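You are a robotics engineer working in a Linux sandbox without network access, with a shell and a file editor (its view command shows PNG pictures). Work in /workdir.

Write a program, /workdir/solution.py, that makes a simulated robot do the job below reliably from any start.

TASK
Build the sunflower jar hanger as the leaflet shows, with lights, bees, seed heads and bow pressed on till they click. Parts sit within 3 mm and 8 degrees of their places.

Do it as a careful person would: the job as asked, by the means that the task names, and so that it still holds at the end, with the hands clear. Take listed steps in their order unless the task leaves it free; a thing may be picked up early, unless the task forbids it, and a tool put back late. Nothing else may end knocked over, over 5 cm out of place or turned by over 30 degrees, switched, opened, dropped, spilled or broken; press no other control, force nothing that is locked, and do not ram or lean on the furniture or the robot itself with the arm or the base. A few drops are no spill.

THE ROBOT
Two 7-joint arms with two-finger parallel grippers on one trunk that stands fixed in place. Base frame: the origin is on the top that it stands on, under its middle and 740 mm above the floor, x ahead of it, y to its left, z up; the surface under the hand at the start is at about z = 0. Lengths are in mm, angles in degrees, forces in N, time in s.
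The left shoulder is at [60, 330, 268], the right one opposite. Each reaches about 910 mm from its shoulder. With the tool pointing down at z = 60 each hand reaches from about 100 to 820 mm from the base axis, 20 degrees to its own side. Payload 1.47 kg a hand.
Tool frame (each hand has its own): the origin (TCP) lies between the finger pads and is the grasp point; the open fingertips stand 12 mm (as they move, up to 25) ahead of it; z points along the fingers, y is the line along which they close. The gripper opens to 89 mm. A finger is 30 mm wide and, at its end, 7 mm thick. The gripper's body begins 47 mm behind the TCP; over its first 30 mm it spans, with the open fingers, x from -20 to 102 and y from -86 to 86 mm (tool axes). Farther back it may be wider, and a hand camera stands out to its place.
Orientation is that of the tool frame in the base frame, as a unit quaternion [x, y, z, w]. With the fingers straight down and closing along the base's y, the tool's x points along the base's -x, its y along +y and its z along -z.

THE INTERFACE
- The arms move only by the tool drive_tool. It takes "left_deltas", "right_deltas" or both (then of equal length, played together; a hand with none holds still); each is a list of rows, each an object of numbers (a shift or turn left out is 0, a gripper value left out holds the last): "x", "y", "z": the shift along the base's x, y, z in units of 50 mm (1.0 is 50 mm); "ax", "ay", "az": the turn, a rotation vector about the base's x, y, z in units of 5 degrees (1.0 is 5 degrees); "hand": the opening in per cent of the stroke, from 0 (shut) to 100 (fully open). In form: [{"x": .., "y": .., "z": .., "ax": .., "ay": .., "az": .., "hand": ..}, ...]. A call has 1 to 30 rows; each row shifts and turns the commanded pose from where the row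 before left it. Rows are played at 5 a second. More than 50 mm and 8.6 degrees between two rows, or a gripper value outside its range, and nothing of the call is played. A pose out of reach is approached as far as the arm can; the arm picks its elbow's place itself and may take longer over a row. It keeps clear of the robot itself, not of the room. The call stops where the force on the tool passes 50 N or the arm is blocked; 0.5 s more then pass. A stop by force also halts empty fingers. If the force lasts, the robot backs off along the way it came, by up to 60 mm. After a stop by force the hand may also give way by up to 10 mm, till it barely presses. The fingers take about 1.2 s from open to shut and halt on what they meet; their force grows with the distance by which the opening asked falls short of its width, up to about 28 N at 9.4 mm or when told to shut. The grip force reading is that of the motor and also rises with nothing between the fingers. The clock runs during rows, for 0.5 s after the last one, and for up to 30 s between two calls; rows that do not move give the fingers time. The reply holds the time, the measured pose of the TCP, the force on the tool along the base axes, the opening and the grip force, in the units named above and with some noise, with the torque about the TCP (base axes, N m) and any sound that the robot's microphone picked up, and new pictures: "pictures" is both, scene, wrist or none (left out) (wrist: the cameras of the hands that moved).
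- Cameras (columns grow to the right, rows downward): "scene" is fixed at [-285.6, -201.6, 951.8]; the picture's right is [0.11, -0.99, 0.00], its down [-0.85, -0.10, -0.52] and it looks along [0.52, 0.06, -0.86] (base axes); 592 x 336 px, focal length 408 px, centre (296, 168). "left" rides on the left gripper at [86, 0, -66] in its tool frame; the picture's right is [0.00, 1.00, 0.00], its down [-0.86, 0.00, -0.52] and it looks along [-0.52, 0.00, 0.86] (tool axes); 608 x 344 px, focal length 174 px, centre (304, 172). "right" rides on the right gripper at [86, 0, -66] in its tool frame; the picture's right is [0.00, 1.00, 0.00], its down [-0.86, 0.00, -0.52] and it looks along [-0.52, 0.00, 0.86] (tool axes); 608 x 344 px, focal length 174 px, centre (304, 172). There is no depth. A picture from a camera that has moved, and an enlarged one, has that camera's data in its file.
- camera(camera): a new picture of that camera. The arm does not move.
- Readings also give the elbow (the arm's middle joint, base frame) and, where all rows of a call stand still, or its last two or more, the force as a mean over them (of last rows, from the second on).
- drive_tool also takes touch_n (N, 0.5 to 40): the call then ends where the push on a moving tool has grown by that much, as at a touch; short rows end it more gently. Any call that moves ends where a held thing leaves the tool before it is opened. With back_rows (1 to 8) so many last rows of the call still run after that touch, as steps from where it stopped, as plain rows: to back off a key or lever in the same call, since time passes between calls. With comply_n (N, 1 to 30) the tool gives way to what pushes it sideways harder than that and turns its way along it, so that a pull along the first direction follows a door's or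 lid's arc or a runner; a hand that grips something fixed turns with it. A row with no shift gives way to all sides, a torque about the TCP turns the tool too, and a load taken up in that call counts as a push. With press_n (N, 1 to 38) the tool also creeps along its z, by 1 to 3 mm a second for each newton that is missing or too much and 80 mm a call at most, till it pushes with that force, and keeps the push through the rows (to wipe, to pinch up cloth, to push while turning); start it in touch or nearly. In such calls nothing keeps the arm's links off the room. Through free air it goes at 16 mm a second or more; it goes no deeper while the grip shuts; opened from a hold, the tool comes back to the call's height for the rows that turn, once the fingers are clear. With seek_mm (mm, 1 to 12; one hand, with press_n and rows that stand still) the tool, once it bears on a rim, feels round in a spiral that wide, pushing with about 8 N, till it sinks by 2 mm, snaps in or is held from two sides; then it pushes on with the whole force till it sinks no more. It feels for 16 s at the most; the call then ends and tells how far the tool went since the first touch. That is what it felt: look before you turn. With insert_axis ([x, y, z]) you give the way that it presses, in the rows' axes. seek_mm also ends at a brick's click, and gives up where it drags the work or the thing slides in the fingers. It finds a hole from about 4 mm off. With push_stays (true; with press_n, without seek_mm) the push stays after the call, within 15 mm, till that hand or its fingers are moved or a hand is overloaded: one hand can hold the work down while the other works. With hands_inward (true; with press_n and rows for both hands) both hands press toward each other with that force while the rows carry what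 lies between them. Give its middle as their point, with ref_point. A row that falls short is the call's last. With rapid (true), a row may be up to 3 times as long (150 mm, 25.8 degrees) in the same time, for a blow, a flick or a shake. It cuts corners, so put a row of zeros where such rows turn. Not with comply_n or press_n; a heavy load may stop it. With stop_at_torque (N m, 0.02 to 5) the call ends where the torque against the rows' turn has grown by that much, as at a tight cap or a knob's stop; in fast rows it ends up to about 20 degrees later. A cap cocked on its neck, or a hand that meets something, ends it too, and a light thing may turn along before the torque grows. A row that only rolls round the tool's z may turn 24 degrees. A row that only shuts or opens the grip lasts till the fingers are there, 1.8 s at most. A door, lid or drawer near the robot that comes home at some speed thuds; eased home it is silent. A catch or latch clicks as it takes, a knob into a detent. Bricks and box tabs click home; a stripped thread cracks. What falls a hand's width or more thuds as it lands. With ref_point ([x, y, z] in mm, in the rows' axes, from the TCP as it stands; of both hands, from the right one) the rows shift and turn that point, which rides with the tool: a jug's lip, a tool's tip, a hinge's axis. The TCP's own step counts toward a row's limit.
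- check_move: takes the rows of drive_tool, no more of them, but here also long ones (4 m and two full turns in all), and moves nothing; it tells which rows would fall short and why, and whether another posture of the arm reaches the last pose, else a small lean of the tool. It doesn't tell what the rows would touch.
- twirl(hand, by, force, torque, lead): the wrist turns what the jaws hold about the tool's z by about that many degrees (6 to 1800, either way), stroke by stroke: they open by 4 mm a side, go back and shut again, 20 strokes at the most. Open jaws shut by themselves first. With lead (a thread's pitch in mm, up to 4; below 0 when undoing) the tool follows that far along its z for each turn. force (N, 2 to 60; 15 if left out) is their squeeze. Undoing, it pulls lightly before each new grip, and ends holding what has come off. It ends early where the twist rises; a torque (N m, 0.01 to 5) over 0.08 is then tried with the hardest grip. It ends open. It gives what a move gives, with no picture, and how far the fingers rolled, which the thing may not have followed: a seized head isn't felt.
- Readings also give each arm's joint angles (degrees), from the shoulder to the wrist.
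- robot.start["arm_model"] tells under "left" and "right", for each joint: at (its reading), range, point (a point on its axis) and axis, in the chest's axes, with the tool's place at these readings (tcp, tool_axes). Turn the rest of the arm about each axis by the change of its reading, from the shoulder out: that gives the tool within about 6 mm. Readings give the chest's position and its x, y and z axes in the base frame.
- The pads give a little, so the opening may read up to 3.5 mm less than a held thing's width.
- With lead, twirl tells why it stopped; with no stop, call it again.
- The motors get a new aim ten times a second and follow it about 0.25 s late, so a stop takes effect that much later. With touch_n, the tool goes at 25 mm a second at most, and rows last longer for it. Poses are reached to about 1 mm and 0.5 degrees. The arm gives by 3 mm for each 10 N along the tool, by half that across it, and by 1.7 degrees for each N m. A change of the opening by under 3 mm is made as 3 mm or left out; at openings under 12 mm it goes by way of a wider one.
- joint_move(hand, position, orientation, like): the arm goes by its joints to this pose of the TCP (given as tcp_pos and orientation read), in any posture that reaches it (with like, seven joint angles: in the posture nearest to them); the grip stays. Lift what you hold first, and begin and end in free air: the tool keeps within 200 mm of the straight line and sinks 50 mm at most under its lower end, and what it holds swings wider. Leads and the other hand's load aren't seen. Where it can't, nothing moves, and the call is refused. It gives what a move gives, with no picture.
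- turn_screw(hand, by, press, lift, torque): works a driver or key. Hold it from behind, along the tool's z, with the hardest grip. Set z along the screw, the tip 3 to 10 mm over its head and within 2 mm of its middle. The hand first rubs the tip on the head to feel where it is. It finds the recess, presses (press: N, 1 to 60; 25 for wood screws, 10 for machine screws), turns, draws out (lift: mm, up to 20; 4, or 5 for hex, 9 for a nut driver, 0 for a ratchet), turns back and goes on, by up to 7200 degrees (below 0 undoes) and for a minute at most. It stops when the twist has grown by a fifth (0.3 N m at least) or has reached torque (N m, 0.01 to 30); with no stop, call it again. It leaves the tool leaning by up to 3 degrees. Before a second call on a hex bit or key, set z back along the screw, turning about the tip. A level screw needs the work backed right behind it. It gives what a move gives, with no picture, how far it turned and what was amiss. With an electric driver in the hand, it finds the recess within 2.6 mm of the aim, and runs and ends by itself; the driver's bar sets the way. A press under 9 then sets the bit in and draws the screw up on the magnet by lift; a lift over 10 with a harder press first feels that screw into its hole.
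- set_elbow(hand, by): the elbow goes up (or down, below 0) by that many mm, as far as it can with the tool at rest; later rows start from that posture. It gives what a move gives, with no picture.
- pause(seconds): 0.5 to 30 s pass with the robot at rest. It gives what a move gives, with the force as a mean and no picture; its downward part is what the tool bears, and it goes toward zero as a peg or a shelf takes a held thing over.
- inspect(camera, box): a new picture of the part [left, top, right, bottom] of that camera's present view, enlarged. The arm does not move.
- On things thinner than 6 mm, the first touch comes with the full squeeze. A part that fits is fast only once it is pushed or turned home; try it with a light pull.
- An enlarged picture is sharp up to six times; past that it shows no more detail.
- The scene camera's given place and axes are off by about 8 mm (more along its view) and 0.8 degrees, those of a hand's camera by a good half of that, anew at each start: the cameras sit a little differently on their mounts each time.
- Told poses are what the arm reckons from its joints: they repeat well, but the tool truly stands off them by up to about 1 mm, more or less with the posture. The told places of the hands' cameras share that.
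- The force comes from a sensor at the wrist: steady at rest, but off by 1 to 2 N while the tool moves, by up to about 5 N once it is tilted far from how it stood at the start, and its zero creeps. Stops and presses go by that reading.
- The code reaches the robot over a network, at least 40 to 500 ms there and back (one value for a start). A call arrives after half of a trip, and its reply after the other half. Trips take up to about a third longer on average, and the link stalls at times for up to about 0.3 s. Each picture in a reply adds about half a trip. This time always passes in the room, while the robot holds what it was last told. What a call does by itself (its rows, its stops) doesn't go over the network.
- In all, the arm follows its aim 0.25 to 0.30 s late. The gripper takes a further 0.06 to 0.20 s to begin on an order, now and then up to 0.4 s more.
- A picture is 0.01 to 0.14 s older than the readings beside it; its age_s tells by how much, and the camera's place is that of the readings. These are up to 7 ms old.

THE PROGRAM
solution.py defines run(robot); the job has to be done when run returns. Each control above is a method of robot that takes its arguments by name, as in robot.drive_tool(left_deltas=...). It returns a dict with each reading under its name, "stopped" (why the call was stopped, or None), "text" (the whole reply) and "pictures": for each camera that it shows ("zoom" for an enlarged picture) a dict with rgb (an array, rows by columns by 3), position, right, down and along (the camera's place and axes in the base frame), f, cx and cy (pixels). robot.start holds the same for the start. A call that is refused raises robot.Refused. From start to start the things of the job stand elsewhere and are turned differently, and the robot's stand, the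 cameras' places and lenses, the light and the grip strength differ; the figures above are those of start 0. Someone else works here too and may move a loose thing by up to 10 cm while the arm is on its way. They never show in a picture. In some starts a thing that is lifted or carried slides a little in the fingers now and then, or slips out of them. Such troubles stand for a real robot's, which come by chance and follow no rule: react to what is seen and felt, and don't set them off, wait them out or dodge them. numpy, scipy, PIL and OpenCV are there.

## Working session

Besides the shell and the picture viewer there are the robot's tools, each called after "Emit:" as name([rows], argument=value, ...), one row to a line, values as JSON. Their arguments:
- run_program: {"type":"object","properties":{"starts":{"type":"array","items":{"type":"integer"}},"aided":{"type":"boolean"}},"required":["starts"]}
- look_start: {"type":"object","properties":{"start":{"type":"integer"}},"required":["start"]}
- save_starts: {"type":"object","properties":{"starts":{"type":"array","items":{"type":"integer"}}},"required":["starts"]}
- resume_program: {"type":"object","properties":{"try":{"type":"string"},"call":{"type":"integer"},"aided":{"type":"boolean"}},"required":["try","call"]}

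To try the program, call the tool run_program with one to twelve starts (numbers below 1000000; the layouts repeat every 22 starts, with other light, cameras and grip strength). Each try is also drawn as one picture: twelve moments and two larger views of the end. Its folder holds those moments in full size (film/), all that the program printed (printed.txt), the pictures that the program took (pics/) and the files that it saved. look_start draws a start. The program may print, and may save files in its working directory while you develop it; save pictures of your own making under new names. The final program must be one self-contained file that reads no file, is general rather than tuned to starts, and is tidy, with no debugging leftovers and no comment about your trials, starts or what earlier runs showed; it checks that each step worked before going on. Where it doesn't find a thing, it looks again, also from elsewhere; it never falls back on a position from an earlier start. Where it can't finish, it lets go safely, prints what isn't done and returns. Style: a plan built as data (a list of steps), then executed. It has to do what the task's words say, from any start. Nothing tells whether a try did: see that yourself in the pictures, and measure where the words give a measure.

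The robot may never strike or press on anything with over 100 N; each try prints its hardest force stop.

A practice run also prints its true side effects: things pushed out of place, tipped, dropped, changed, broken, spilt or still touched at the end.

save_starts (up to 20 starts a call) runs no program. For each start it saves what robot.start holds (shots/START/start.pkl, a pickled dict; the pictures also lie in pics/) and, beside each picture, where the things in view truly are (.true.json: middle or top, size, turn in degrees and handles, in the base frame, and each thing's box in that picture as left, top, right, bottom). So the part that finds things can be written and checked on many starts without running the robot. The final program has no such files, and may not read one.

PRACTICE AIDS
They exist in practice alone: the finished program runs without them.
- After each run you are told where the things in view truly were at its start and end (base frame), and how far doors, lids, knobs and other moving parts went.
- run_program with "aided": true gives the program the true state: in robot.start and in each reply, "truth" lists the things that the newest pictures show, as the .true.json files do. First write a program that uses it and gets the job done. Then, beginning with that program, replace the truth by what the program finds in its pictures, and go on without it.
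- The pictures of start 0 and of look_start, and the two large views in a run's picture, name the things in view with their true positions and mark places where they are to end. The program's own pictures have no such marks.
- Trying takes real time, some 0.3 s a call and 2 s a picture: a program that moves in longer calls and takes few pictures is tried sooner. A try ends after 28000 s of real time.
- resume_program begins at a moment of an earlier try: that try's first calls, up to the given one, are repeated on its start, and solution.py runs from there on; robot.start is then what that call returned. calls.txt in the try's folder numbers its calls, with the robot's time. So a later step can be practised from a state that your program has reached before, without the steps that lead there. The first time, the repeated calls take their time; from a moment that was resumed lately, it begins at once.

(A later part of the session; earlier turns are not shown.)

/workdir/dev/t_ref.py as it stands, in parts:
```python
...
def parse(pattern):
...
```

```bash
cd /workdir; cat dev/src/10_shapes.py
```

```text
# ---------------------------------------------------------------- what the things look like

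# Paints: colour as a share of the table's, the least and most that light and shade make of it, and its scatter.
PAINTS = {
    "table": (1.0, 1.0, 1.0, 0.5, 1.5, 0.045), "white": (1.16, 1.17, 1.19, 0.5, 1.2, 0.06),
    "black": (0.29, 0.28, 0.29, 0.3, 1.4, 0.07), "check": (0.5, 0.5, 0.5, 0.2, 1.5, 0.07),
    "hole": (0.25, 0.25, 0.25, 0.0, 1.4, 0.12), "blue": (0.69, 0.92, 1.0, 0.3, 1.25, 0.07),
    "green": (0.44, 0.65, 0.39, 0.25, 1.6, 0.06), "red": (0.72, 0.29, 0.32, 0.3, 1.6, 0.07),
    "brown": (0.56, 0.36, 0.27, 0.3, 1.3, 0.06), "raffia": (0.72, 0.49, 0.35, 0.4, 1.4, 0.06),
    "orange": (1.1, 0.68, 0.24, 0.4, 1.55, 0.07), "yellow": (1.14, 0.95, 0.29, 0.4, 1.5, 0.08),
    "honey": (1.3, 1.0, 0.54, 0.6, 1.2, 0.1), "pink": (1.31, 1.21, 1.15, 0.65, 1.15, 0.08),
    "ochre": (1.09, 0.84, 0.27, 0.45, 1.25, 0.1), "gold": (0.91, 0.72, 0.44, 0.45, 1.25, 0.07),
    "cream": (1.2, 1.1, 0.8, 0.55, 1.2, 0.08), "wood": (1.0, 0.86, 0.68, 0.45, 1.3, 0.07),
    "brass": (0.55, 0.52, 0.25, 0.4, 1.6, 0.12)}
PALETTE = np.array(list(PAINTS.values()), np.float32)


def oval(rx, ry=None, at=(0, 0), count=28):
    angles = np.linspace(0, 2 * np.pi, count, endpoint=False)
    return np.c_[rx * np.cos(angles), (ry or rx) * np.sin(angles)] + at


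def rounded(x0, x1, half, r):
    """A rectangle with rounded corners."""
    arcs = [np.roll(oval(r, count=48), -12 * k, 0)[:13] + corner for k, corner in enumerate(
        [(x1 - r, half - r), (x0 + r, half - r), (x0 + r, r - half), (x1 - r, r - half)])]
    return np.vstack([np.r_[np.linspace(arcs[k - 1][-1], arcs[k][0], 10)[1:-1], arcs[k]] for k in range(4)])


def level(outline, z):
    return np.c_[outline, np.full(len(outline), float(z))]


def turned(outline, degrees):
    return outline @ about(2, degrees)[:2, :2].T


def slab(outline, z0, z1, paint, layer=0, side=None):
    """The sides and the top face of a flat convex body."""
    return [(np.vstack([level(outline, z0), level(outline, z1)]), side or paint, layer),
            (level(outline, z1), paint, layer + 1)]


def lathe(profile, paint, layer=0, at=(0, 0)):
    """A round body, given by radii and heights."""
    return [(np.vstack([level(oval(r, at=at), z) for r, z in profile]), paint, layer)]


def spots(places, radius, z, paint, layer):
    return [(level(oval(radius, at=at), z), paint, layer) for at in places]


def holes(places, radius, top=None):
    """Holes in a thing's underside, which go through if its top is given."""
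    return spots(places, radius, 0, "hole", -2) + (spots(places, radius, top, "hole", 4) if top else [])


class Shape:
    """A thing as convex pieces (points, paint, layer); from above a later layer covers an earlier one."""

    def __init__(self, pieces):
        self.pieces = pieces
        self.points = np.vstack([piece[0] for piece in pieces])
        self.first = np.cumsum([0] + [len(piece[0]) for piece in pieces])
        self.middles = np.array([(piece[0].min(0) + piece[0].max(0)) / 2 for piece in pieces])
        self.paints = np.array([list(PAINTS).index(piece[1]) for piece in pieces] + [-1])
        self.layers = np.array([piece[2] for piece in pieces] + [-1])
        self.radius, self.height = norm(self.points[:, :2]).max(), self.points[:, 2].max()
        self.outline = ConvexHull(self.points[:, :2])
        self.area = self.outline.volume

    def above(self, z):
        """The shape without what lies under that height."""
        return Shape([(np.maximum(points, [-np.inf, -np.inf, z]), paint, layer) for points, paint, layer in self.pieces])

    def resting(self, R):
        """The pose in which the shape, turned so, rests on the level z = 0."""
        return pose((0, 0, -(self.points @ R[2]).min()), R)

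    @cached_property
    def cloud(self):
        """Points that cover the thing from above and from the sides."""
        rows = []
        for points, _, _ in self.pieces:
            low, high = points.min(0), points.max(0)
            hull = ConvexHull(points[:, :2])
            grid = np.mgrid[low[0]:high[0]:3, low[1]:high[1]:3].reshape(2, -1).T
            rows.append(level(grid[(grid @ hull.equations[:, :2].T + hull.equations[:, 2]).max(1) < 0], high[2]))
            rows += [level(points[hull.vertices, :2], z) for z in np.arange(high[2], low[2], -6)]
        rows = np.vstack(rows)
        return rows[np.unique(np.round(rows / 2), axis=0, return_index=True)[1]]


def leaf_shape():
    x = np.linspace(-29.7, 29.7, 21)
    y = np.sqrt(40.75 ** 2 - x ** 2) - 27.9
    return Shape(slab(np.vstack([np.c_[x, y], np.c_[x, -y]]), 0, 9, "green") + holes([(-12, 0), (12, 0)], 3, 9))


def plate_shape():
    outline = np.vstack([turned(oval(2.0, at=(28.7, 0), count=24)[[-2, -1, 0, 1, 2]], 30 + 60 * k) for k in range(6)])
    dots = [(-16.2, 6.3), (-16.2, -13.0), (6.8, -19.0), (10.0, 0.0)]
    return Shape(slab(outline, 0, 9, "honey", side="raffia") + spots(dots, 5.7, 9, "pink", 2)
                 + holes([(-21, -9), (-21, 9)], 2.4, 9))


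def band_shape():
    return Shape(slab(rounded(-16, 16, 75, 5.3), 0.3, 11, "raffia") + holes([(0, -42), (0, 42)], 3.45, 11))


def ring_shape(radius, paint):
    petal = radius * np.array([[0, 0], [0.7605, -0.1736], [0.9, -0.1], [1, 0], [0.9, 0.1], [0.7605, 0.1736]])
    pieces = [piece for k in range(14) for piece in slab(turned(petal, k * 360 / 14), 0, 3, paint)]
    return Shape(pieces + slab(oval(12), 3, 12, paint, 2) + holes([(0, 0)], 3.4, 12))


def head_shape(radius, paint):
    return Shape(lathe([(radius, 0)], paint, -1) + lathe([(radius, 0), (radius, 9.3)], paint)
                 + lathe([(radius, 9.3), (radius - 3, 12)], paint, 1) + holes([(0, 0)], 3.3))


def bee_shape():
    cuts, pieces = [-16, -10.55, -7.1, -3.85, 3.9, 7.45, 11.55, 16], []
    for k, ends in enumerate(zip(cuts, cuts[1:])):
        rim = np.vstack([np.sqrt(1 - (x / 16) ** 2) * oval(8.4, 5)[:15] @ [[0, 1, 0], [0, 0, 1]] + [x, 0, 9]
                         for x in np.linspace(*ends, 7)])
        pieces.append((np.vstack([rim, rim * [1, 1, 0]]), ("black", "ochre")[k % 2], 0))
    wing = turned(oval(7.5, 3.65), 28) + (1, 4.8)
    wings = [(np.vstack([level(wing, 13.5), level(wing, 14.7)]) * [1, side, 1], "white", 1) for side in (-1, 1)]
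    return Shape(pieces + wings + holes([(0, 0)], 2.1))


def light_shape():
    dome = [(6.55 * np.cos(a), 27.6 + 6.55 * np.sin(a)) for a in np.linspace(0, 1.5, 6)]
    return Shape(lathe([(5.1, 0), (6, 1.2), (6, 23.8)], "white") + lathe([(6.35, 23.8)] + dome, "cream"))


def bow_shape():
    along = np.array([0.04, 0.2, 0.4, 0.6, 0.75, 0.87, 0.95, 0.99, 1])
    half, top = 11.8 - 5.4 * (1 - along) ** 1.7, 6.6 * np.sqrt(1 - (2 * along ** 1.62 - 1) ** 2)
    loop = np.vstack([np.c_[a * half, 6.15 + 22.85 * along, 7.8 + b * top] for a in (-1, 1) for b in (-1, 1)])
    pieces = [(np.array([[6.5, 2, 3.6], [5, 8.7, 3.6], [27.1, 19, 2.9], point]), "check", 0)
              for point in ([28.1, 27.4, 2.9], [35.1, 15.8, 2.9])]
    for k, x in enumerate(range(-15, 15, 5)):
        stripe = loop[np.tile(half, 4) > min(abs(x), abs(x + 5))]
        pieces.append((np.clip(stripe, [x, 0, 0], [x + 5, 50, 50]), ("check", "black")[k % 2], 1 + (0 < k < 5)))
    return Shape([(cloth * [1, side, 1], paint, layer) for cloth, paint, layer in pieces for side in (-1, 1)]
                 + lathe([(8, 0), (8, 12.4), (5.05, 16.3)], "gold", 2) + spots([(0, 0)], 5.05, 16.3, "gold", 3))


BOARD_TOP = 12.0
LIGHT_HOLES = [(-56, 84), (36, 91), (136, 80), (-24, -86), (72, -88)]
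BAND_PINS = [(-139, 42), (-139, -42)]
PLATE_PINS = [(-103, -43), (-103, -61)]
BEE_PINS = [(-70, 14), (-22, -40), (134, -76)]
LEAF_PLACES = [(68, 64, 20), (124, 22, 62), (34, -58, 15)]
POSTS = {"large": (2, 36), "small": (90, -32)}


def board_shape():
    def pin(at, radius, top, paint, foot=BOARD_TOP):
        return lathe([(radius, foot), (radius, top - 1.2), (radius - 0.8, top)], paint, 4, at)

    body, neck = rounded(-112.3, 160, 105, 37), rounded(-160, -90, 70, 6.5)
    pieces = slab(body, 0, BOARD_TOP, "blue") + slab(neck, 0, BOARD_TOP, "blue")
    pieces += spots(LIGHT_HOLES, 6, BOARD_TOP, "hole", 2)
    pieces += pin(BAND_PINS[0], 3, 29, "wood") + pin(BAND_PINS[1], 3, 23, "wood")
    for at in PLATE_PINS + BEE_PINS:
        pieces += pin(at, 1.85, 20.7 if at in PLATE_PINS else 17.3, "brass")
    for x, y, yaw in LEAF_PLACES:
        for at in turned(np.array([[-12, 0], [12, 0]]), yaw) + (x, y):
            pieces += pin(at, 2.45, 20.8, "wood")
    for at in POSTS.values():
        pieces += slab(oval(14, at=at), BOARD_TOP, 22, "wood", 2) + pin(at, 3, 53, "wood", 22)
    return Shape(pieces)


def rack_shape():
    return Shape(slab(rounded(-20, 20, 90, 3), 0, 16, "wood") + spots([(0, y) for y in range(-72, 73, 36)], 6.5, 16, "hole", 2))


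def fingertip(opening):
    """How far the fingertips stand ahead of the TCP."""
    return np.sqrt(55.0 ** 2 - (opening / 2 - 8.5) ** 2) - 29.8


STROKE = 88.9
UPRIGHT = np.eye(4)
# Further grips for where there is little room: the tool's tilt, the share of the play used, and mm higher up.
CRAMPED_GRIPS = ([(tilt, 0, 0) for tilt in (7, -7, 20, -21, 35, -35, 44, -52)] + [(0, 0, 3), (0, 0, 5.5), (14, 0, 2), (-14, 0, 2)]
                 + [(tilt, aside, 0) for tilt in (0, 8, -8) for aside in (0.6, -0.6, 1, -1)] + [(-58, 1, 0), (-58, 1, 1.7)])


@dataclass(eq=False)
class Hold:
    """A way to grip a thing that rests on a level surface."""
    width: float
    jaws: tuple  # yaws of the hand
    band: tuple  # heights between which the pads bear on it
    at: tuple = (0.0, 0.0)
    tilts: tuple = (0, 14, -14, 27, -28, -42)
    rest: np.ndarray = field(default_factory=lambda: UPRIGHT)
    yields: float = 0.0  # by how much it may be squashed
    play: float = 10.0  # how far the pads may stand off the middle
    cost: float = 0.0

    def suits(self, opening):
        """Whether shut fingers that stand this far apart may be holding it."""
        return self.width - 7 - self.yields < opening < self.width + 3

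    @cache
    def tools(self, cramped=False):
        """The tool's poses, in the thing's frame."""
        x, z = np.mgrid[-15:16, 0:38].reshape(2, -1)
        tools = []
        for tilt, aside, higher in [(tilt, 0, 0) for tilt in self.tilts] + CRAMPED_GRIPS * bool(cramped):
            for R in (downward(yaw, tilt) for yaw in self.jaws):
                pad = np.c_[x, 0 * x, fingertip(self.width) - z] @ R.T
                height = self.band[0] + higher - pad[:, 2].min()
                bearing = pad[pad[:, 2] + height < self.band[1], :2].mean(0) + aside * self.play * R[:2, 0]
                tools.append(inverse(self.rest) @ pose((*(self.at - bearing), height), R))
        return np.array(tools)


@dataclass(eq=False)
class Kind:
    """A sort of thing, and how it is recognised and handled."""
    name: str
    shape: Shape
    turns: int  # into how many like sectors it falls about its upright axis; 0 if it is round
    clear: float  # share of its edges that a good picture shows
    holds: tuple = ()
    guesses: int = 1  # how many turns of it look much alike
    deck: float = 0.0  # height of its top, if other things can lie on it
    patterned: bool = False  # whether only a pattern tells its top from its underside

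    @cached_property
    def rests(self):
        """The ways in which it may lie on a level surface."""
        return list({id(rest): rest for rest in [UPRIGHT, *(hold.rest for hold in self.holds)]}.values())

    @cached_property
    def leanings(self):
        """Ways in which it may lean on something."""
        return [self.shape.resting(about(0, tilt)) for tilt in (35.0, 62.0, 145.0)]

    def yaws(self, step):
        """Turns that differ in looks, about step degrees apart."""
        period = 360 / self.turns if self.turns else step
        return np.linspace(0, period, max(round(period / step), 1), endpoint=False)

    def alike(self, T):
        """The poses in which it would lie just as in T."""
        return np.array([T @ flat(yaw=yaw) for yaw in np.linspace(0, 360, self.turns or 12, endpoint=False)])


def fallen_holds(kind, holds, sides=(), across=()):
    """These holds for a thing on its back; and for one on these sides, with the fingers across these widths."""
    tilts, back = (0, 20, -20, 36, -45, -64), kind.shape.resting(about(0, 180.0))
    holds = [replace(hold, band=(1.8, kind.shape.height), tilts=tilts, rest=back, cost=0)
             for hold in holds if hold.width < STROKE]
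    for rest in map(kind.shape.resting, about(0, sides)):
        at = apply(rest, 0.6 * kind.shape.height * UP)
        holds += [Hold(width, (yaw, yaw + 180), (max(at[2] - 11, 1.8), at[2] + 4), at[:2], tilts, rest) for width, yaw in across]
    return tuple(holds)


AROUND = tuple(range(0, 360, 30))
LYING = flat(z=6.2) @ pose(R=about(1, 89.0)) @ flat(z=-27.5)
BOARD = Kind("board", board_shape(), 1, 0.72, (Hold(28, AROUND, (14, 22), POSTS["large"]),), 2, BOARD_TOP)
RACK = Kind("rack", rack_shape(), 2, 0.72, deck=16)
LEAF = Kind("leaf", leaf_shape(), 2, 0.9, (
    Hold(26, (0, 180), (1.8, 9), play=18), Hold(60, (90, 270), (1.8, 9), cost=4)), patterned=True)
PLATE = Kind("plate", plate_shape(), 1, 0.78, (Hold(54, tuple(range(30, 360, 60)), (1.8, 9)),), 6, deck=9)
BAND = Kind("band", band_shape(), 2, 0.85, (Hold(32, (90, 270), (1.8, 11), play=40),), deck=11, patterned=True)
BEE = Kind("bee", bee_shape(), 1, 0.77, (
    Hold(19, (0, 180), (1.8, 14), play=13), Hold(31, (65, 90, 115, 245, 270, 295), (1.8, 12), cost=4)), 4)
LIGHT = Kind("light", light_shape(), 0, 0.66, (
    Hold(13, AROUND, (14, 32)),
    Hold(13, (0, 180), (1.2, 12.4), (-3.8, 0), (25, 22, 0, -25, -45, -65), LYING),
    Hold(34, (90, 270), (1.2, 12.4), (-10.5, 0), (0, 25, -25, -45, -60), LYING, cost=2)), 18)
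RINGS = {(size, paint): Kind(f"{size} {paint} ring", ring_shape(radius, paint), 14, 0.77,
                             (Hold(24, tuple(np.arange(14) * 360 / 14), (4.6, 12)),), deck=3, patterned=True)
         for size, paint, radius in [("large", "orange", 47.6), ("large", "yellow", 39.7),
                                     ("small", "orange", 35.7), ("small", "yellow", 28.7)]}
HEADS = {size: Kind(f"{paint} seed head", head_shape(radius, paint), 0, 0.93, (Hold(2 * radius, AROUND, (1.8, 9.3)),),
                    patterned=True)
         for size, paint, radius in [("large", "red", 18), ("small", "brown", 14.1)]}
BOW = Kind("bow", bow_shape(), 1, 0.62, (
    Hold(20, (90, 270), (6, 14), yields=7), Hold(58, (0, 180), (4, 12), (-4, 0), yields=10, cost=4)), 6)
for flat_part in (LEAF, PLATE, BAND, BOW):
    flat_part.holds += fallen_holds(flat_part, flat_part.holds)
for ring in RINGS.values():
    ring.holds += fallen_holds(ring, [replace(ring.holds[0], width=1.95 * ring.shape.radius)])
for head in HEADS.values():
    head.holds += fallen_holds(head, head.holds, [90], [(head.holds[0].width, 90)])
BEE.holds += fallen_holds(BEE, BEE.holds, [90, -90], [(31, 90), (15, 0)])
LOOSE_KINDS = [RACK, LEAF, PLATE, BAND, BEE, LIGHT, BOW, *RINGS.values(), *HEADS.values()]


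@dataclass(eq=False)
class Thing:
    kind: Kind
    pose: np.ndarray

    @property
    def points(self):
        return apply(self.pose, self.kind.shape.points)

    @property
    def cloud(self):
        return apply(self.pose, self.kind.shape.cloud)

    @property
    def middle(self):
        points = self.points
        return (points.min(0) + points.max(0)) / 2

    @property
    def foot(self):
        points = self.points
        return points[np.argmin(points[:, 2])]

    @property
    def top(self):
        return self.pose[2, 3] + self.kind.deck

    @property
    def rest(self):
        """The way of lying that is nearest to its pose."""
        return max(self.kind.rests, key=lambda rest: rest[2, :3] @ self.pose[2, :3])

    @property
    def lies_level(self):
        return self.rest[2, :3] @ self.pose[2, :3] > 0.999

    def covers(self, point):
        """Whether the point lies over or under the thing."""
        sides = self.kind.shape.outline.equations
        return (sides[:, :2] @ apply(inverse(self.pose), point)[:2] + sides[:, 2]).max() < 0

    def bears(self, other):
        """Whether the other thing lies on this one."""
        return other.middle[2] > self.middle[2] + 4 and self.covers(other.middle)
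```

```bash
cd /workdir; cat dev/src/45_fit.py dev/src/50_finding.py; cat dev/build.py
```

```text
# ---------------------------------------------------------------- matching shapes to pictures

def misfit(colours, paint, gloom=1.0):
    """How far colours lie from what a paint (given by its number) may look like, in standard deviations."""
    nominal, (low, high, scatter) = PALETTE[paint, :3], np.moveaxis(PALETTE[paint, 3:], -1, 0)
    shade = np.clip((colours * nominal).sum(-1) / (nominal ** 2).sum(-1), gloom * low, high)
    return norm(colours - shade[..., None] * nominal) / scatter


def draw(picture, shape, T):
    """The number of the piece that each pixel shows (-1 for none), and the corners of each piece's outline."""
    pixels = np.float32(picture.project(apply(T, shape.points)))
    labels, outlines = np.full(picture.hidden.shape, -1, np.int16), {}
    eye = apply(inverse(T), picture.camera[:3, 3])
    for k in np.lexsort((-norm(shape.middles - eye), shape.layers[:-1] * (1 if eye[2] > 0 else -1))).tolist():
        index = np.arange(shape.first[k], shape.first[k + 1])
        index = index[pixels[index, 0] > -1e4]
        if len(index) > 2:
            outlines[k] = index[cv2.convexHull(pixels[index], returnPoints=False)[:, 0]]
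            cv2.fillConvexPoly(labels, np.int32(np.round(pixels[outlines[k]] * 16)), k, shift=4)
    return labels, outlines


def edges(picture, shape, T, spacing=4.0):
    """Points on the shape's visible edges: place on the shape, pixel, outward normal, paint inside and outside."""
    labels, outlines = draw(picture, shape, T)
    corners, rows = picture.project(apply(T, shape.points)), [np.zeros((0, 6))]
    for k, index in outlines.items():
        index = np.r_[index, index[0]]
        sides = np.diff(corners[index], axis=0)
        run = np.r_[0, np.cumsum(np.minimum(norm(sides), 1500))]
        at = np.interp(np.arange(spacing / 2, run[-1], spacing), run, np.arange(len(run)))
        side, share = at.astype(int), at[:, None] % 1
        rows.append(np.c_[shape.points[index[side]] * (1 - share) + shape.points[index[side + 1]] * share,
                          unit(sides[side, ::-1] * [1, -1]), np.full(len(at), k)])
    rows = np.vstack(rows)
    pixels = picture.project(apply(T, rows[:, :3]))
    seen = picture.shows(pixels - 3 * rows[:, 3:5]) & picture.shows(pixels + 3 * rows[:, 3:5])
    points, normals, piece, pixels = rows[seen, :3], rows[seen, 3:5], rows[seen, 5].astype(int), pixels[seen]
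    inner, outer = (labels[tuple(np.int32(np.round(pixels + s * normals)).T[::-1])] for s in (-1.3, 2.0))
    keep = (inner == piece) & ((shape.paints[outer] != shape.paints[piece]) | (shape.layers[outer] != shape.layers[piece]))
    return points[keep], pixels[keep], normals[keep], shape.paints[piece[keep]], shape.paints[outer[keep]]


def edge_profiles(picture, pixels, normals, inside, outside, reach):
    """Along each normal: the places (pixels from the start) of steps in colour, and how well each suits the paints."""
    steps = np.arange(-reach - 3, reach + 4)
    line = pixels[:, None] + steps[:, None] * normals[:, None]
    colours = sample(picture.colours, line)
    step = norm(colours[:, 2:] - colours[:, :-2])
    before, here, after = step[:, 1:-3], step[:, 2:-2], step[:, 3:-1]
    places = steps[3:-3] + np.clip(0.5 * (before - after) / np.minimum(before - 2 * here + after, -1e-6), -0.5, 0.5)
    inner, outer = colours[:, 1:-5], colours[:, 5:-1]

    def suits(colours, paint):
        return 1 / (1 + (misfit(colours, paint[:, None], picture.gloom) / 3.5) ** 2)

    beyond = np.where(outside[:, None] < 0, 1.2 - 0.6 * suits(outer, inside), 0.3 + 0.7 * suits(outer, outside))
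    faint = 0.05 * (0.4 + norm(colours[:, 3:-3]))
    worth = here ** 2 / (here ** 2 + faint ** 2) * suits(inner, inside) * np.minimum(beyond, 1)
    return places, worth * (here >= before) * (here > after) * picture.shows(line[:, 3:-3])


def fit(pictures, shape, place, doubt, reaches=(4.0, 1.5, 0.7)):
    """Fit a shape's edges to pictures.

    place(x, picture) is the shape's pose for the unknowns x, which lie near 0 within about doubt.
    Returns x, and the share of the edges that were found.
    """
    doubt = np.asarray(doubt, float)
    x, found = np.zeros(len(doubt)), 0.0
    for reach in reaches:
        slopes, places, worths, blurs, bold = [], [], [], [], []
        for whole in pictures:
            T = place(x, whole)
            p = whole.crop(apply(T, shape.points), 2 * reach + 3, 7 / reach)
            points, pixels, normals, inside, outside = edges(p, shape, T) if p else [()] * 5
            if len(points) < 8:
                continue
            scale = p.scale(apply(T, points))[:, None]
            at, worth = edge_profiles(p, pixels, normals, inside, outside, 8)
            moved = np.array([p.project(apply(place(x + 0.01 * e, whole), points)) for e in np.eye(len(x))])
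            slopes.append(((moved - pixels) * normals).sum(-1).T / 0.01 / scale)
            places.append(at / scale)
            worths.append(worth)
            blurs.append(1 / scale)
            bold.append(np.where(inside == outside, 0.2, 1.0))
        if not slopes:
            return x, 0.0
        J, places, worths, pixel = (np.vstack(a) for a in (slopes, places, worths, blurs))
        dx, rows = np.zeros(len(x)), np.arange(len(J))
        for width in np.repeat([1.0, 0.5, 0.25], 3) * reach:
            width = np.maximum(width, pixel)
            weights = worths / (1 + ((places - (J @ dx)[:, None]) / width) ** 2) ** 2
            best = weights.argmax(1)
            w = weights[rows, best] / (pixel[:, 0] + 0.2) ** 2
            dx = np.linalg.solve(J.T * w @ J + np.diag(doubt ** -2), J.T * w @ places[rows, best] - x / doubt ** 2)
        x = x + dx
        found = np.average((worths * (np.abs(places - (J @ dx)[:, None]) < 0.25 + pixel)).max(1), weights=np.hstack(bold))
    return x, found
# ---------------------------------------------------------------- finding things in pictures

LEVEL, ASLANT = [4, 4, 0.01, 0.01, 0.01, 12], [4, 4, 4, 15, 15, 12]  # how far a guess may be off, in mm and degrees
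GOOD, FAIR = 0.72, 0.62  # least quality of a fit that counts: for a new find, and for a thing that was expected there


def refine(pictures, thing, doubt, reaches, sunk=0.0):
    """Fit a thing to pictures, moving it along and about the base's axes; returns it and the quality of the fit."""
    shape = thing.kind.shape.above(sunk) if sunk > 0 else thing.kind.shape
    pivot = pose(thing.middle)
    start = inverse(pivot) @ thing.pose
    x, found = fit(pictures, shape, lambda x, _: pivot @ twist(x) @ start, doubt, reaches)
    return Thing(thing.kind, pivot @ twist(x) @ start), found / thing.kind.clear


def right_way_up(picture, thing):
    """The thing with its top toward the camera if the face on that side shows a pattern, else turned over."""
    shape, facing = thing.kind.shape, unit(apply(inverse(thing.pose), picture.camera[:3, 3]))[2]
    if not thing.kind.patterned or abs(facing) < 0.5:
        return thing
    rim = shape.points[norm(shape.points[:, :2]) > 0.98 * shape.radius, 2]
    over = pose((0, 0, rim.min() + rim.max()), about(0, 180.0))
    underside = thing.pose if facing < 0 else thing.pose @ over
    grid = np.moveaxis(np.mgrid[-25:25:0.4, -25:25:0.4], 0, -1)
    pixels = picture.project(apply(underside, level(grid.reshape(-1, 2), 0))).reshape(grid.shape)
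    sides, light = shape.outline.equations, sample(picture.colours, pixels).sum(-1)
    face = ((grid @ sides[:, :2].T + sides[:, 2]).max(-1) < -4) & (norm(grid) < 0.7 * shape.radius)
    bores = cv2.distanceTransform(np.uint8(light > 0.35 * np.median(light[face])), cv2.DIST_L2, 3) < 9
    face = np.float32(face & ~bores & picture.shows(pixels))
    fine, coarse = (blur(light * face, sigma) / (blur(face, sigma) + 1e-6) + 1e-3 for sigma in (1, 6))
    plain = ((fine / coarse - 1) ** 2 * face).sum() < 0.027 ** 2 * face.sum()
    return Thing(thing.kind, underside if plain else underside @ over)


class Map:
    """A picture as seen from straight above, and what is still unexplained in it."""

    def __init__(self, picture, low, high, step, of_interest=None, fallen=()):
        self.fallen = fallen  # the kinds that may lie any way up
        self.picture, self.step, self.top = picture, step, picture.from_above(low, high, step=step)
        self.seen = np.float32(self.top.hidden == 0)
        if of_interest:
            pixels = np.moveaxis(np.indices(self.seen.shape)[::-1], 0, -1)
            self.seen *= of_interest(self.top.at_height(pixels, 6.0))
        table = (self.seen * greyish(self.top.colours, 0.1))[..., None]
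        self.colours = self.top.colours / np.maximum(
            (smooth(self.top.colours * table, 30 / step) + 0.02) / (smooth(table, 30 / step)[..., None] + 0.02), 0.1)
        self.costs, self.known, self.printed = {}, [], np.zeros_like(self.seen)
        self.open = self.cost(list(PAINTS).index("table")).copy()

    def cost(self, paint):
        """For each pixel, 0 if it looks like that paint, up to 1 if it doesn't."""
        if paint not in self.costs:
            self.costs[paint] = self.seen * np.minimum(misfit(self.colours, paint) / 3.5, 1) ** 2
        return self.costs[paint]

    def paints(self, thing):
        return thing.kind.shape.paints[draw(self.top, thing.kind.shape, thing.pose)[0]]

    def explain(self, thing):
        self.known.append(thing)
        paints = self.paints(thing)
        self.open = np.where(cv2.erode(np.uint8(paints >= 0), np.ones((5, 5))), self.seen, self.open)
        for paint in np.unique(paints[paints >= 0]):
            area = cv2.dilate(np.uint8(paints == paint), np.ones((5, 5))) > 0
            self.open[area] = np.minimum(self.open, self.cost(paint))[area]

    def ignore(self, points):
        """Mark the area between these points as printed with drawings."""
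        cv2.fillConvexPoly(self.printed, cv2.convexHull(np.int32(self.top.project(points))), 1)
        self.open *= 1 - self.printed

    def sees(self, points):
        pixels = self.top.project(points)
        return self.top.shows(pixels, 0) & (sample(self.seen, pixels) > 0.5)

    def patches(self, least):
        """Masks of the patches, at least that wide, that are unexplained or look more like a fallen part."""
        size = max(round(least / self.step), 1)
        paints = {paint for kind in self.fallen for paint in kind.shape.paints[:-1]}
        odd = np.any([self.open > 0.55] + [self.open - self.cost(paint) > 0.2 for paint in paints], 0)
        mask = cv2.morphologyEx(np.uint8(odd), cv2.MORPH_OPEN, np.ones((size, size)))
        count, labels = cv2.connectedComponents(cv2.dilate(mask, np.ones((7, 7))))
        return [(labels == k) & (mask > 0) for k in range(1, count)]

    def matches(self, kind, rest, patch):
        """Places on the patch where that kind would explain most, turn by turn: (area explained, share of it, pose)."""
        rows, columns = np.nonzero(patch)
        pixel = np.array([columns.min() + columns.max(), rows.min() + rows.max()]) // 2
        middle = self.top.at_height(pixel, 6.0)
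        points = apply(rest, kind.shape.points)
        half = int((norm(points[:, :2]).max() + points[:, 2].max()) / self.step) + 2
        span = np.array([np.ptp(columns), np.ptp(rows)]) // 2 + int(8 / self.step)
        canvas = replace(self.top, centre=self.top.centre - pixel + half, hidden=np.zeros((2 * half + 1,) * 2, np.uint8))
        shift = np.c_[np.eye(2), span + half - pixel]
        gains = {paint: cv2.warpAffine(np.float32(self.open - self.cost(paint)), shift, 2 * (span + half) + 1)
                 for paint in np.unique(kind.shape.paints[:-1])}
        step = np.clip(np.degrees(3 * self.step / norm(points[:, :2]).max()), 5, 20)
        found = []
        for yaw in kind.yaws(step) if abs(rest[2, 2]) > 0.9 else np.arange(0, 360, 20):
            T = flat(*middle[:2], 0, yaw) @ rest
            paints = kind.shape.paints[draw(canvas, kind.shape, T)[0]]
            total = sum(cv2.matchTemplate(gain, np.float32(paints == paint), cv2.TM_CCORR) for paint, gain in gains.items())
            _, best, _, at = cv2.minMaxLoc(total)
            found.append((best * self.step ** 2, best / max((paints >= 0).sum(), 1),
                          flat(*(np.array(at) - span) * self.step * [1, -1]) @ T))
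        return sorted(found, key=lambda match: -match[0])

    def slid(self, thing, up):
        """The thing moved along the line of sight till it is that much higher."""
        line = self.picture.camera[:3, 3] - thing.middle
        return Thing(thing.kind, pose(line * up / line[2]) @ thing.pose)

    def settle(self, thing):
        """The thing on the table; or on a known thing, if it would lie on that."""
        for other in sorted(self.known, key=lambda other: -other.top):
            if other.kind.deck and other.covers(self.slid(thing, other.top).middle):
                return self.slid(thing, other.top)
        return thing

    def floor(self, thing):
        """The height of the surface under the thing's foot."""
        foot = thing.foot
        return max([0.0] + [other.top for other in self.known if other.kind.deck and other.top < foot[2] + 6 and other.covers(foot)])

    def credit(self, found):
        """How much speaks for a fit: its quality, but far less if the thing leans or floats with nothing to bear it."""
        (thing, quality), floor = found, self.floor(found[0])
        if thing.lies_level and thing.foot[2] < floor + 2:
            return quality + 0.06
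        props = np.vstack([other.cloud for other in self.known])
        return quality - 0.3 * (cKDTree(props[props[:, 2] > floor + 3]).query(thing.cloud)[0].min() > 6)

    def best_fit(self, guesses, doubt):
        """The guess that fits the picture best once it is refined, and the quality of its fit."""
        for keep, reaches in ((4, (4,)), (1, (3, 1.5, 1))):
            fits = sorted((refine([self.picture], guess, doubt, reaches) for guess in guesses), key=lambda found: -found[1])
            guesses = [thing for thing, _ in fits[:keep]]
        thing, quality = fits[0]
        if thing.kind in self.fallen:
            thing = right_way_up(self.picture, thing)
        quality -= 0.3 * sample(self.printed, self.top.project(thing.cloud)).mean()
        possible = self.sees(thing.cloud).mean() > 0.55 and -4 < thing.foot[2] < 55
        return self.slid(thing, max(self.floor(thing) - thing.foot[2], 0)), quality * possible

    def fit_aslant(self, thing, quality):
        """Improve on a fit of that quality, if the thing leans on something."""
        leaning = thing
        for tilt in (18, 22, 12) if thing.kind in self.fallen else (18,):
            pivot, spin = pose(leaning.middle), RANDOM.normal(0, 8, 6) * (thing.kind in self.fallen)
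            turns = [pivot @ twist([0, 0, 0, *turn]) @ inverse(pivot) for turn in [(0, 0, 0), *np.c_[oval(tilt, count=6), spin]]]
            leaning, better = self.best_fit([Thing(thing.kind, turn @ leaning.pose) for turn in turns], ASLANT)
        leans = apart(leaning.pose, thing.pose)[1] > 10 or abs(leaning.middle[2] - thing.middle[2]) > 3.5
        if not thing.lies_level or leans and self.credit((leaning, better)) > quality + 0.1:
            thing = leaning
        return thing, max(quality, better - 0.02)

    def recognise(self, patch):
        """The thing that explains most of the patch and whose edges are there, or None."""
        options = []
        for kind in LOOSE_KINDS:
            gain = self.open[patch] - np.min([self.cost(paint)[patch] for paint in set(kind.shape.paints[:-1])], 0)
            if np.maximum(gain, 0).sum() * self.step ** 2 > 0.1 * kind.shape.area:
                rests = [rest for rest in kind.rests if rest is UPRIGHT or rest is LYING]
                options += [(kind, self.matches(kind, rest, patch))
                            for rest in (kind.rests + kind.leanings if kind in self.fallen else rests)]
        fits, least_gain = [], 0.0
        for kind, matches in sorted(options, key=lambda option: -option[1][0][0]):
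            gain, share, _ = matches[0]
            if gain > least_gain and share > 0.08:
                poses = distinct([T for _, _, T in matches], max(kind.guesses, 4 * (kind in self.fallen)))
                guesses = [self.settle(Thing(kind, T)) for T in poses]
                fits.append(self.best_fit(guesses, LEVEL if guesses[0].lies_level else ASLANT))
                least_gain = max(least_gain, 0.7 * gain * (fits[-1][1] > GOOD))
        if all(quality < 0.88 or thing.kind in self.fallen for thing, quality in fits):
            fits = [self.fit_aslant(*found) for found in sorted(fits, key=lambda found: -found[1])[:3] if found[1] > 0.25]
        thing, quality = max(fits, key=self.credit, default=(None, 0))
        return thing if quality > GOOD else None

    def things(self, others, expected=()):
        """The things that the picture shows besides the others, and points on whatever else stands out."""
        found, rest = [], np.zeros_like(self.open, bool)
        for other in others:
            self.explain(other)
        patches = self.patches(5)
        while patches:
            patch = max(patches, key=np.sum)
            thing = self.recognise(patch)
            if thing and all(norm(thing.middle - other.middle) > 6 for other in found):
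                found.append(thing)
                self.explain(thing)
            else:
                rest |= patch
            patches = [patch for patch in self.patches(5) if (patch & ~rest).any()]
        for guess in expected:
            if all(norm(guess.middle - thing.middle) > (20 if thing.kind is guess.kind else 8) for thing in found):
                thing, quality = self.best_fit([guess], LEVEL if guess.lies_level else ASLANT)
                if quality > FAIR:
                    found.append(thing)
                    self.explain(thing)
        unknown = cv2.morphologyEx(np.uint8(rest & (self.open > 0.55)), cv2.MORPH_OPEN, np.ones((7, 7)))
        return found, self.top.at_height(3 * np.argwhere(unknown[::3, ::3])[:, ::-1], 6.0)


def distinct(poses, count):
    """The first few of these poses that are turned well apart."""
    chosen = []
    for T in poses:
        if len(chosen) < count and all(apart(T, other)[1] > min(35, 300 / count) for other in chosen):
            chosen.append(T)
    return chosen


def rough_boards(picture):
    """The likeliest poses of the board in a picture, and the share of the board that they explain."""
    top = Map(picture, (-300, -900), (950, 900), 4.0)
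    blue = top.open - top.cost(list(PAINTS).index("blue")) > 0.4
    count, labels = cv2.connectedComponents(cv2.morphologyEx(np.uint8(blue), cv2.MORPH_OPEN, np.ones((4, 4))))
    if count < 2:
        return [], 0.0
    patch = cv2.dilate(np.uint8(labels == 1 + np.bincount(labels.ravel())[1:].argmax()), np.ones((30, 30)))
    matches = top.matches(BOARD, np.eye(4), patch)
    return distinct([T for _, _, T in matches], 2), matches[0][1]
import glob,sys,shutil
s='\n\n'.join(open(f).read().rstrip('\n')+'\n' for f in sorted(glob.glob('/workdir/dev/src/*.py')))
open('/workdir/dev/main.py','w').write(s)
if 'final' in sys.argv: open('/workdir/solution.py','w').write(s)
```

```bash
cd /workdir/dev; python3 build.py; python3 -m pyflakes main.py 2>&1 | head; awk 'length>130{print FILENAME": "FNR": "length}' src/*.py; python3 - <<'E'
import ast,re,collections
s=open('main.py').read(); t=ast.parse(s)
names=collections.Counter(re.findall(r'[A-Za-z_]\w*',s))
defs=[n.name for n in ast.walk(t) if isinstance(n,(ast.FunctionDef,ast.ClassDef))]+[x.id for n in ast.walk(t) if isinstance(n,ast.Assign) for tt in n.targets for x in ast.walk(tt) if isinstance(x,ast.Name)]+[x.attr for x in ast.walk(t) if isinstance(x,ast.Attribute) and isinstance(x.ctx,ast.Store)]
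print('once:',sorted({d for d in defs if names[d]<2}))
# unused locals / args
for f in ast.walk(t):
    if isinstance(f,ast.FunctionDef):
        st={x.id for x in ast.walk(f) if isinstance(x,ast.Name) and isinstance(x.ctx,ast.Store)}|{a.arg for a in f.args.args}
        ld={x.id for x in ast.walk(f) if isinstance(x,ast.Name) and isinstance(x.ctx,ast.Load)}
        u=st-ld-{'_','self'}
        if u: print(f.name,u)
print([n for n in ['heapq','suppress','dataclass','field','replace','cache','cached_property','minimize','ConvexHull','cKDTree'] if names[n]<2])
print([f.name for f in ast.walk(t) if isinstance(f,ast.FunctionDef) and not ast.get_docstring(f) and f.end_lineno-f.lineno>9])
print(collections.Counter(min(len(l)//5*5,140) for l in s.split('\n') if len(l)>115))
E
grep -n "#" main.py | grep -v "\-\-\-\-" | cut -c1-170
```

```text
python3.13: No module named pyflakes
src/20_arm.py: 33: 134
src/30_space.py: 75: 131
src/40_picture.py: 185: 132
src/50_finding.py: 124: 133
src/80_planner.py: 175: 131
src/80_planner.py: 222: 141
once: ['__post_init__']
obstacles {'without'}
load {'hand'}
[]
['bow_shape', 'board_shape', 'run', 'from_room', '__init__', 'call']
Counter({115: 40, 120: 24, 125: 23, 130: 8, 140: 1})
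33:MISHAPS = (Trouble, ValueError, cv2.error)  # a picture that shows nothing useful may break a calculation, too
130:# Paints: colour as a share of the table's, the least and most that light and shade make of it, and its scatter.
316:# Further grips for where there is little room: the tool's tilt, the share of the play used, and mm higher up.
325:    jaws: tuple  # yaws of the hand
326:    band: tuple  # heights between which the pads bear on it
330:    yields: float = 0.0  # by how much it may be squashed
331:    play: float = 10.0  # how far the pads may stand off the middle
357:    turns: int  # into how many like sectors it falls about its upright axis; 0 if it is round
358:    clear: float  # share of its edges that a good picture shows
360:    guesses: int = 1  # how many turns of it look much alike
361:    deck: float = 0.0  # height of its top, if other things can lie on it
362:    patterned: bool = False  # whether only a pattern tells its top from its underside
486:# Balls that fill the links: joint that carries it, centre from that joint, radius.
600:# The work place as seen from the middle of the leaflet's foot (x into the leaflet, y to its left).
618:        self.ease = ease  # share of the margins that may be used up
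814:    gloom: float = 1.0  # share of the usual light that may be left in the shadows
932:# The patches of the leaflet's print: middle and half size on the sheet, how dark they are, and whether drawn aslant.
1094:LEVEL, ASLANT = [4, 4, 0.01, 0.01, 0.01, 12], [4, 4, 4, 15, 15, 12]  # how far a guess may be off, in mm and degrees
1095:GOOD, FAIR = 0.72, 0.62  # least quality of a fit that counts: for a new find, and for a thing that was expected there
1130:        self.fallen = fallen  # the kinds that may lie any way up
1552:        self.fallen = {}  # the kinds that may lie any way up, and where such a part was last
1661:        whole.hide(sheet[2:])  # a part may lie in front of the leaflet's lowest strip
1721:SWEEP = 90.0  # how far the fingertips go to push a thing out of a tight spot
1722:SLANT = 1.4  # how far a leaning hand is drawn back as it rises, where the room over a thing is taken
1723:EASES = (0.0, 0.6, 1.3)  # shares of the safety margins that are given up in turn where there is little room
1730:    seat: np.ndarray  # the part's place on the board
1731:    entry: float  # how far over its seat it first meets the board's pin or hole
1741:    tool: np.ndarray  # in the thing's frame
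1743:    posture: np.ndarray  # in which the hand stands over the thing
1745:    slant: float = 0.0  # of the way down to the thing
1746:    spot: np.ndarray = None  # the pose in which the thing is set down, unless it goes to its seat
1999:        self.held = None  # the transfer that is under way
2000:        self.inserted_by = None  # the hand that has just put a part on its seat
2210:            sure = went_in and np.all(np.less(off_seat(thing, before.pose), (1.5, 4)))  # it went in without slidinggrep: warning: stray \ before -
grep: warning: stray \ before -
grep: warning: stray \ before -
```

```bash
cd /workdir/dev; cp main.py /tmp/main_before.py; awk 'length>120{print substr(FILENAME,5,2)":"FNR":"$0}' src/*.py
```

```text
10:74:        return Shape([(np.maximum(points, [-np.inf, -np.inf, z]), paint, layer) for points, paint, layer in self.pieces])
10:179:    return Shape(slab(rounded(-20, 20, 90, 3), 0, 16, "wood") + spots([(0, y) for y in range(-72, 73, 36)], 6.5, 16, "hole", 2))
10:190:CRAMPED_GRIPS = ([(tilt, 0, 0) for tilt in (7, -7, 20, -21, 35, -35, 44, -52)] + [(0, 0, 3), (0, 0, 5.5), (14, 0, 2), (-14, 0, 2)]
10:191:                 + [(tilt, aside, 0) for tilt in (0, 8, -8) for aside in (0.6, -0.6, 1, -1)] + [(-58, 1, 0), (-58, 1, 1.7)])
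10:264:        holds += [Hold(width, (yaw, yaw + 180), (max(at[2] - 11, 1.8), at[2] + 4), at[:2], tilts, rest) for width, yaw in across]
20:33:        (y + 12, tip - 46, 15), (y + 23, tip - 62, 17), (y + 38, tip - 73, 15), (30, -72, 28), (y / 2 + 30, -85, 22), (16, -105, 36)]]
30:75:            gap_between(apply(tools, self.rest[-5:, :3]), self.rest[-5:, 3], links[:, 6:14], radii[6:14]) - 4], 0) + 10 * self.ease
30:89:        _, first, copies = np.unique(np.round(tools, 1).reshape(-1, 16) + 0.0, return_index=True, return_inverse=True, axis=0)
30:106:            cost += 3 * np.exp(-(np.abs(q - refused).max(1) / 30) ** 2) + 3 * np.exp(-(distance / 90) ** 2 - (angle / 12) ** 2)
30:191:            heapq.heappush(queue, (so_far + length[here, k] + length[k, 1] * (k != 1), so_far + length[here, k], way + [k]))
40:149:    """A function that tells for places (x, y, yaw) how well the pictures show the leaflet's print there, at that fineness."""
40:151:        return np.hstack([combine(a[:, 1:], a[:, :-1]).reshape(len(a), -1), combine(a[..., 1:], a[..., :-1]).reshape(len(a), -1)])
40:177:                           for yaw in range(-75, 76, 8) for ahead in range(200, 760, 20) for aside in range(-620, 621, 22)])
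40:185:                             options=dict(initial_simplex=guess + step * np.diag([0.7, 0.7, 0.2, 0])[:, :3], xatol=0.2, fatol=1e-3))
45:41:    keep = (inner == piece) & ((shape.paints[outer] != shape.paints[piece]) | (shape.layers[outer] != shape.layers[piece]))
45:99:        found = np.average((worths * (np.abs(places - (J @ dx)[:, None]) < 0.25 + pixel)).max(1), weights=np.hstack(bold))
50:94:        canvas = replace(self.top, centre=self.top.centre - pixel + half, hidden=np.zeros((2 * half + 1,) * 2, np.uint8))
50:103:            total = sum(cv2.matchTemplate(gain, np.float32(paints == paint), cv2.TM_CCORR) for paint, gain in gains.items())
50:124:        return max([0.0] + [other.top for other in self.known if other.kind.deck and other.top < foot[2] + 6 and other.covers(foot)])
50:137:            fits = sorted((refine([self.picture], guess, doubt, reaches) for guess in guesses), key=lambda found: -found[1])
50:151:            turns = [pivot @ twist([0, 0, 0, *turn]) @ inverse(pivot) for turn in [(0, 0, 0), *np.c_[oval(tilt, count=6), spin]]]
50:176:            fits = [self.fit_aslant(*found) for found in sorted(fits, key=lambda found: -found[1])[:3] if found[1] > 0.25]
60:24:        return pose(self.reading[hand + "_tcp_pos"], Rotation.from_quat(self.reading[hand + "_orientation"]).as_matrix())
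60:70:        """Wrap a whole picture, with the camera's calibration applied and the robot marked, unless behind the subject."""
60:114:        result = replace(whole, rgb=rgb.copy(), hidden=hidden, f=whole.f * k, centre=(whole.centre - corner + 0.5) * k - 0.5)
60:122:            piece = cv2.warpAffine(data["rgb"], warp, rgb.shape[1::-1], flags=cv2.INTER_CUBIC, borderMode=cv2.BORDER_REPLICATE)
70:23:        return Space(hand, self.leaflet, shoulder, self.obstacles(without), opening, None, self.refused[hand], self.ease)
70:80:        cost += sum(4 * (np.abs(options - q).max(1) < 10) for q in self.refused[hand]) + np.array(list(map(hindrance, options)))
75:125:        top = Map(picture, area[:, :2].min(0) - radius / 12, area[:, :2].max(0) + radius / 12, 1.0, of_interest, self.fallen)
75:128:        found, unknown = top.things([self.board, *self.fitted, *kept], [thing for thing in self.things if thing not in kept])
75:131:        self.fallen.update({thing.kind: thing.middle for thing in self.things if thing.kind in self.fallen and thing not in kept
75:159:            target = self.cells[np.argmax(np.exp(-(norm(self.cells[:, None] - self.cells) / 170) ** 2) @ want * want ** 0.3)]
75:164:            for hand in sorted(HANDS, key=lambda hand: abs(norm(SHOULDER[hand] - target) - 450) + 150 * (hand in self.parked)):
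80:46:    """Poses in which the shut fingertips stand behind the thing, to push it along that way; and how poor each push is."""
80:57:        places = offsets + back * way + (thing.middle - balls[balls[:, 2] < bottom + 8].mean(0)) @ side * side - bottom * UP
80:66:    """The pose just over the table from which a thing, gripped so and let go, falls upright or onto its side; and its cost."""
80:77:                     np.where(by_its_side & (np.abs(lean - 90) < 1.5), 12, np.inf)) + np.where(drop < 13, drop / 2, np.inf)
80:117:        taken = np.vstack([self.obstacles((thing,))[::4], self.cells[~self.seen | (self.doubt == 0) | (self.doubt > 1)]])
80:119:        cost = (norm(self.cells - thing.middle) + norm(self.cells - self.board.middle)) / 300 + np.maximum(70 - room, 0) / 15
80:140:            tools = hold.tools()[can_set_down(hold.tools()) | np.isfinite([tipping(thing, tool)[1] for tool in hold.tools()])]
80:175:        options = sorted(((way, *tipping(way.thing, way.tool)) for way in ways), key=lambda option: option[0].cost + 2 * option[2])
80:176:        return next(filter(None, (self.by_way_of_table([way], T) for way, T, cost in options[:4] if np.isfinite(cost))), None)
80:188:        """Transfers that bring a part for that step nearer to its seat, the best sort first; None where there is none."""
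80:197:        yield min(filter(None, (self.straight_to_seat(step, ways) for ways in free)), key=lambda way: way.cost, default=None)
80:222:            room = np.minimum(self.space(HANDS[0]).from_room(path, 0), gap_between(path, np.zeros(1), FIXED_BALLS[:, :3], FIXED_BALLS[:, 3]))
80:223:            if beside[2:].min() > 2 and room.min() > min(room[0], 0) - 2 and self.on_table(thing.middle + 2 * SWEEP * way):
80:236:                    costs, postures = (a[0] for a in self.costs(self.space_for(hand, 0), [np.eye(4)], tools[free], slant=SLANT))
80:238:                    options.append((costs.min(), hand, tools[free[np.argmin(costs)]], postures[np.argmin(costs)], SWEEP * way))
80:263:        tools = np.array([pose(top, downward(yaw_of(self.tool(hand)) + yaw, tilt)) @ flat(-13.5 * np.sign(tilt), 0, -fingertip(0))
90:89:            if not any(thing.kind is expected.kind and norm(thing.middle - expected.middle) < 40 for thing in self.things):
90:102:        self.held.tool[:3, 3] -= self.held.tool[:3, 1] * ((self.held.tool[:3, 3] - transfer.tool[:3, 3]) @ self.held.tool[:3, 1])
90:141:                refine([picture], start, [4, 4, 4, 6, 6, 4], (5, 3, 1.5, 0.7)) for start in slid], key=lambda found: found[1])
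90:235:        """Push the part home with the shut fingertips, harder and harder till it clicks; returns the hand that did so."""
```

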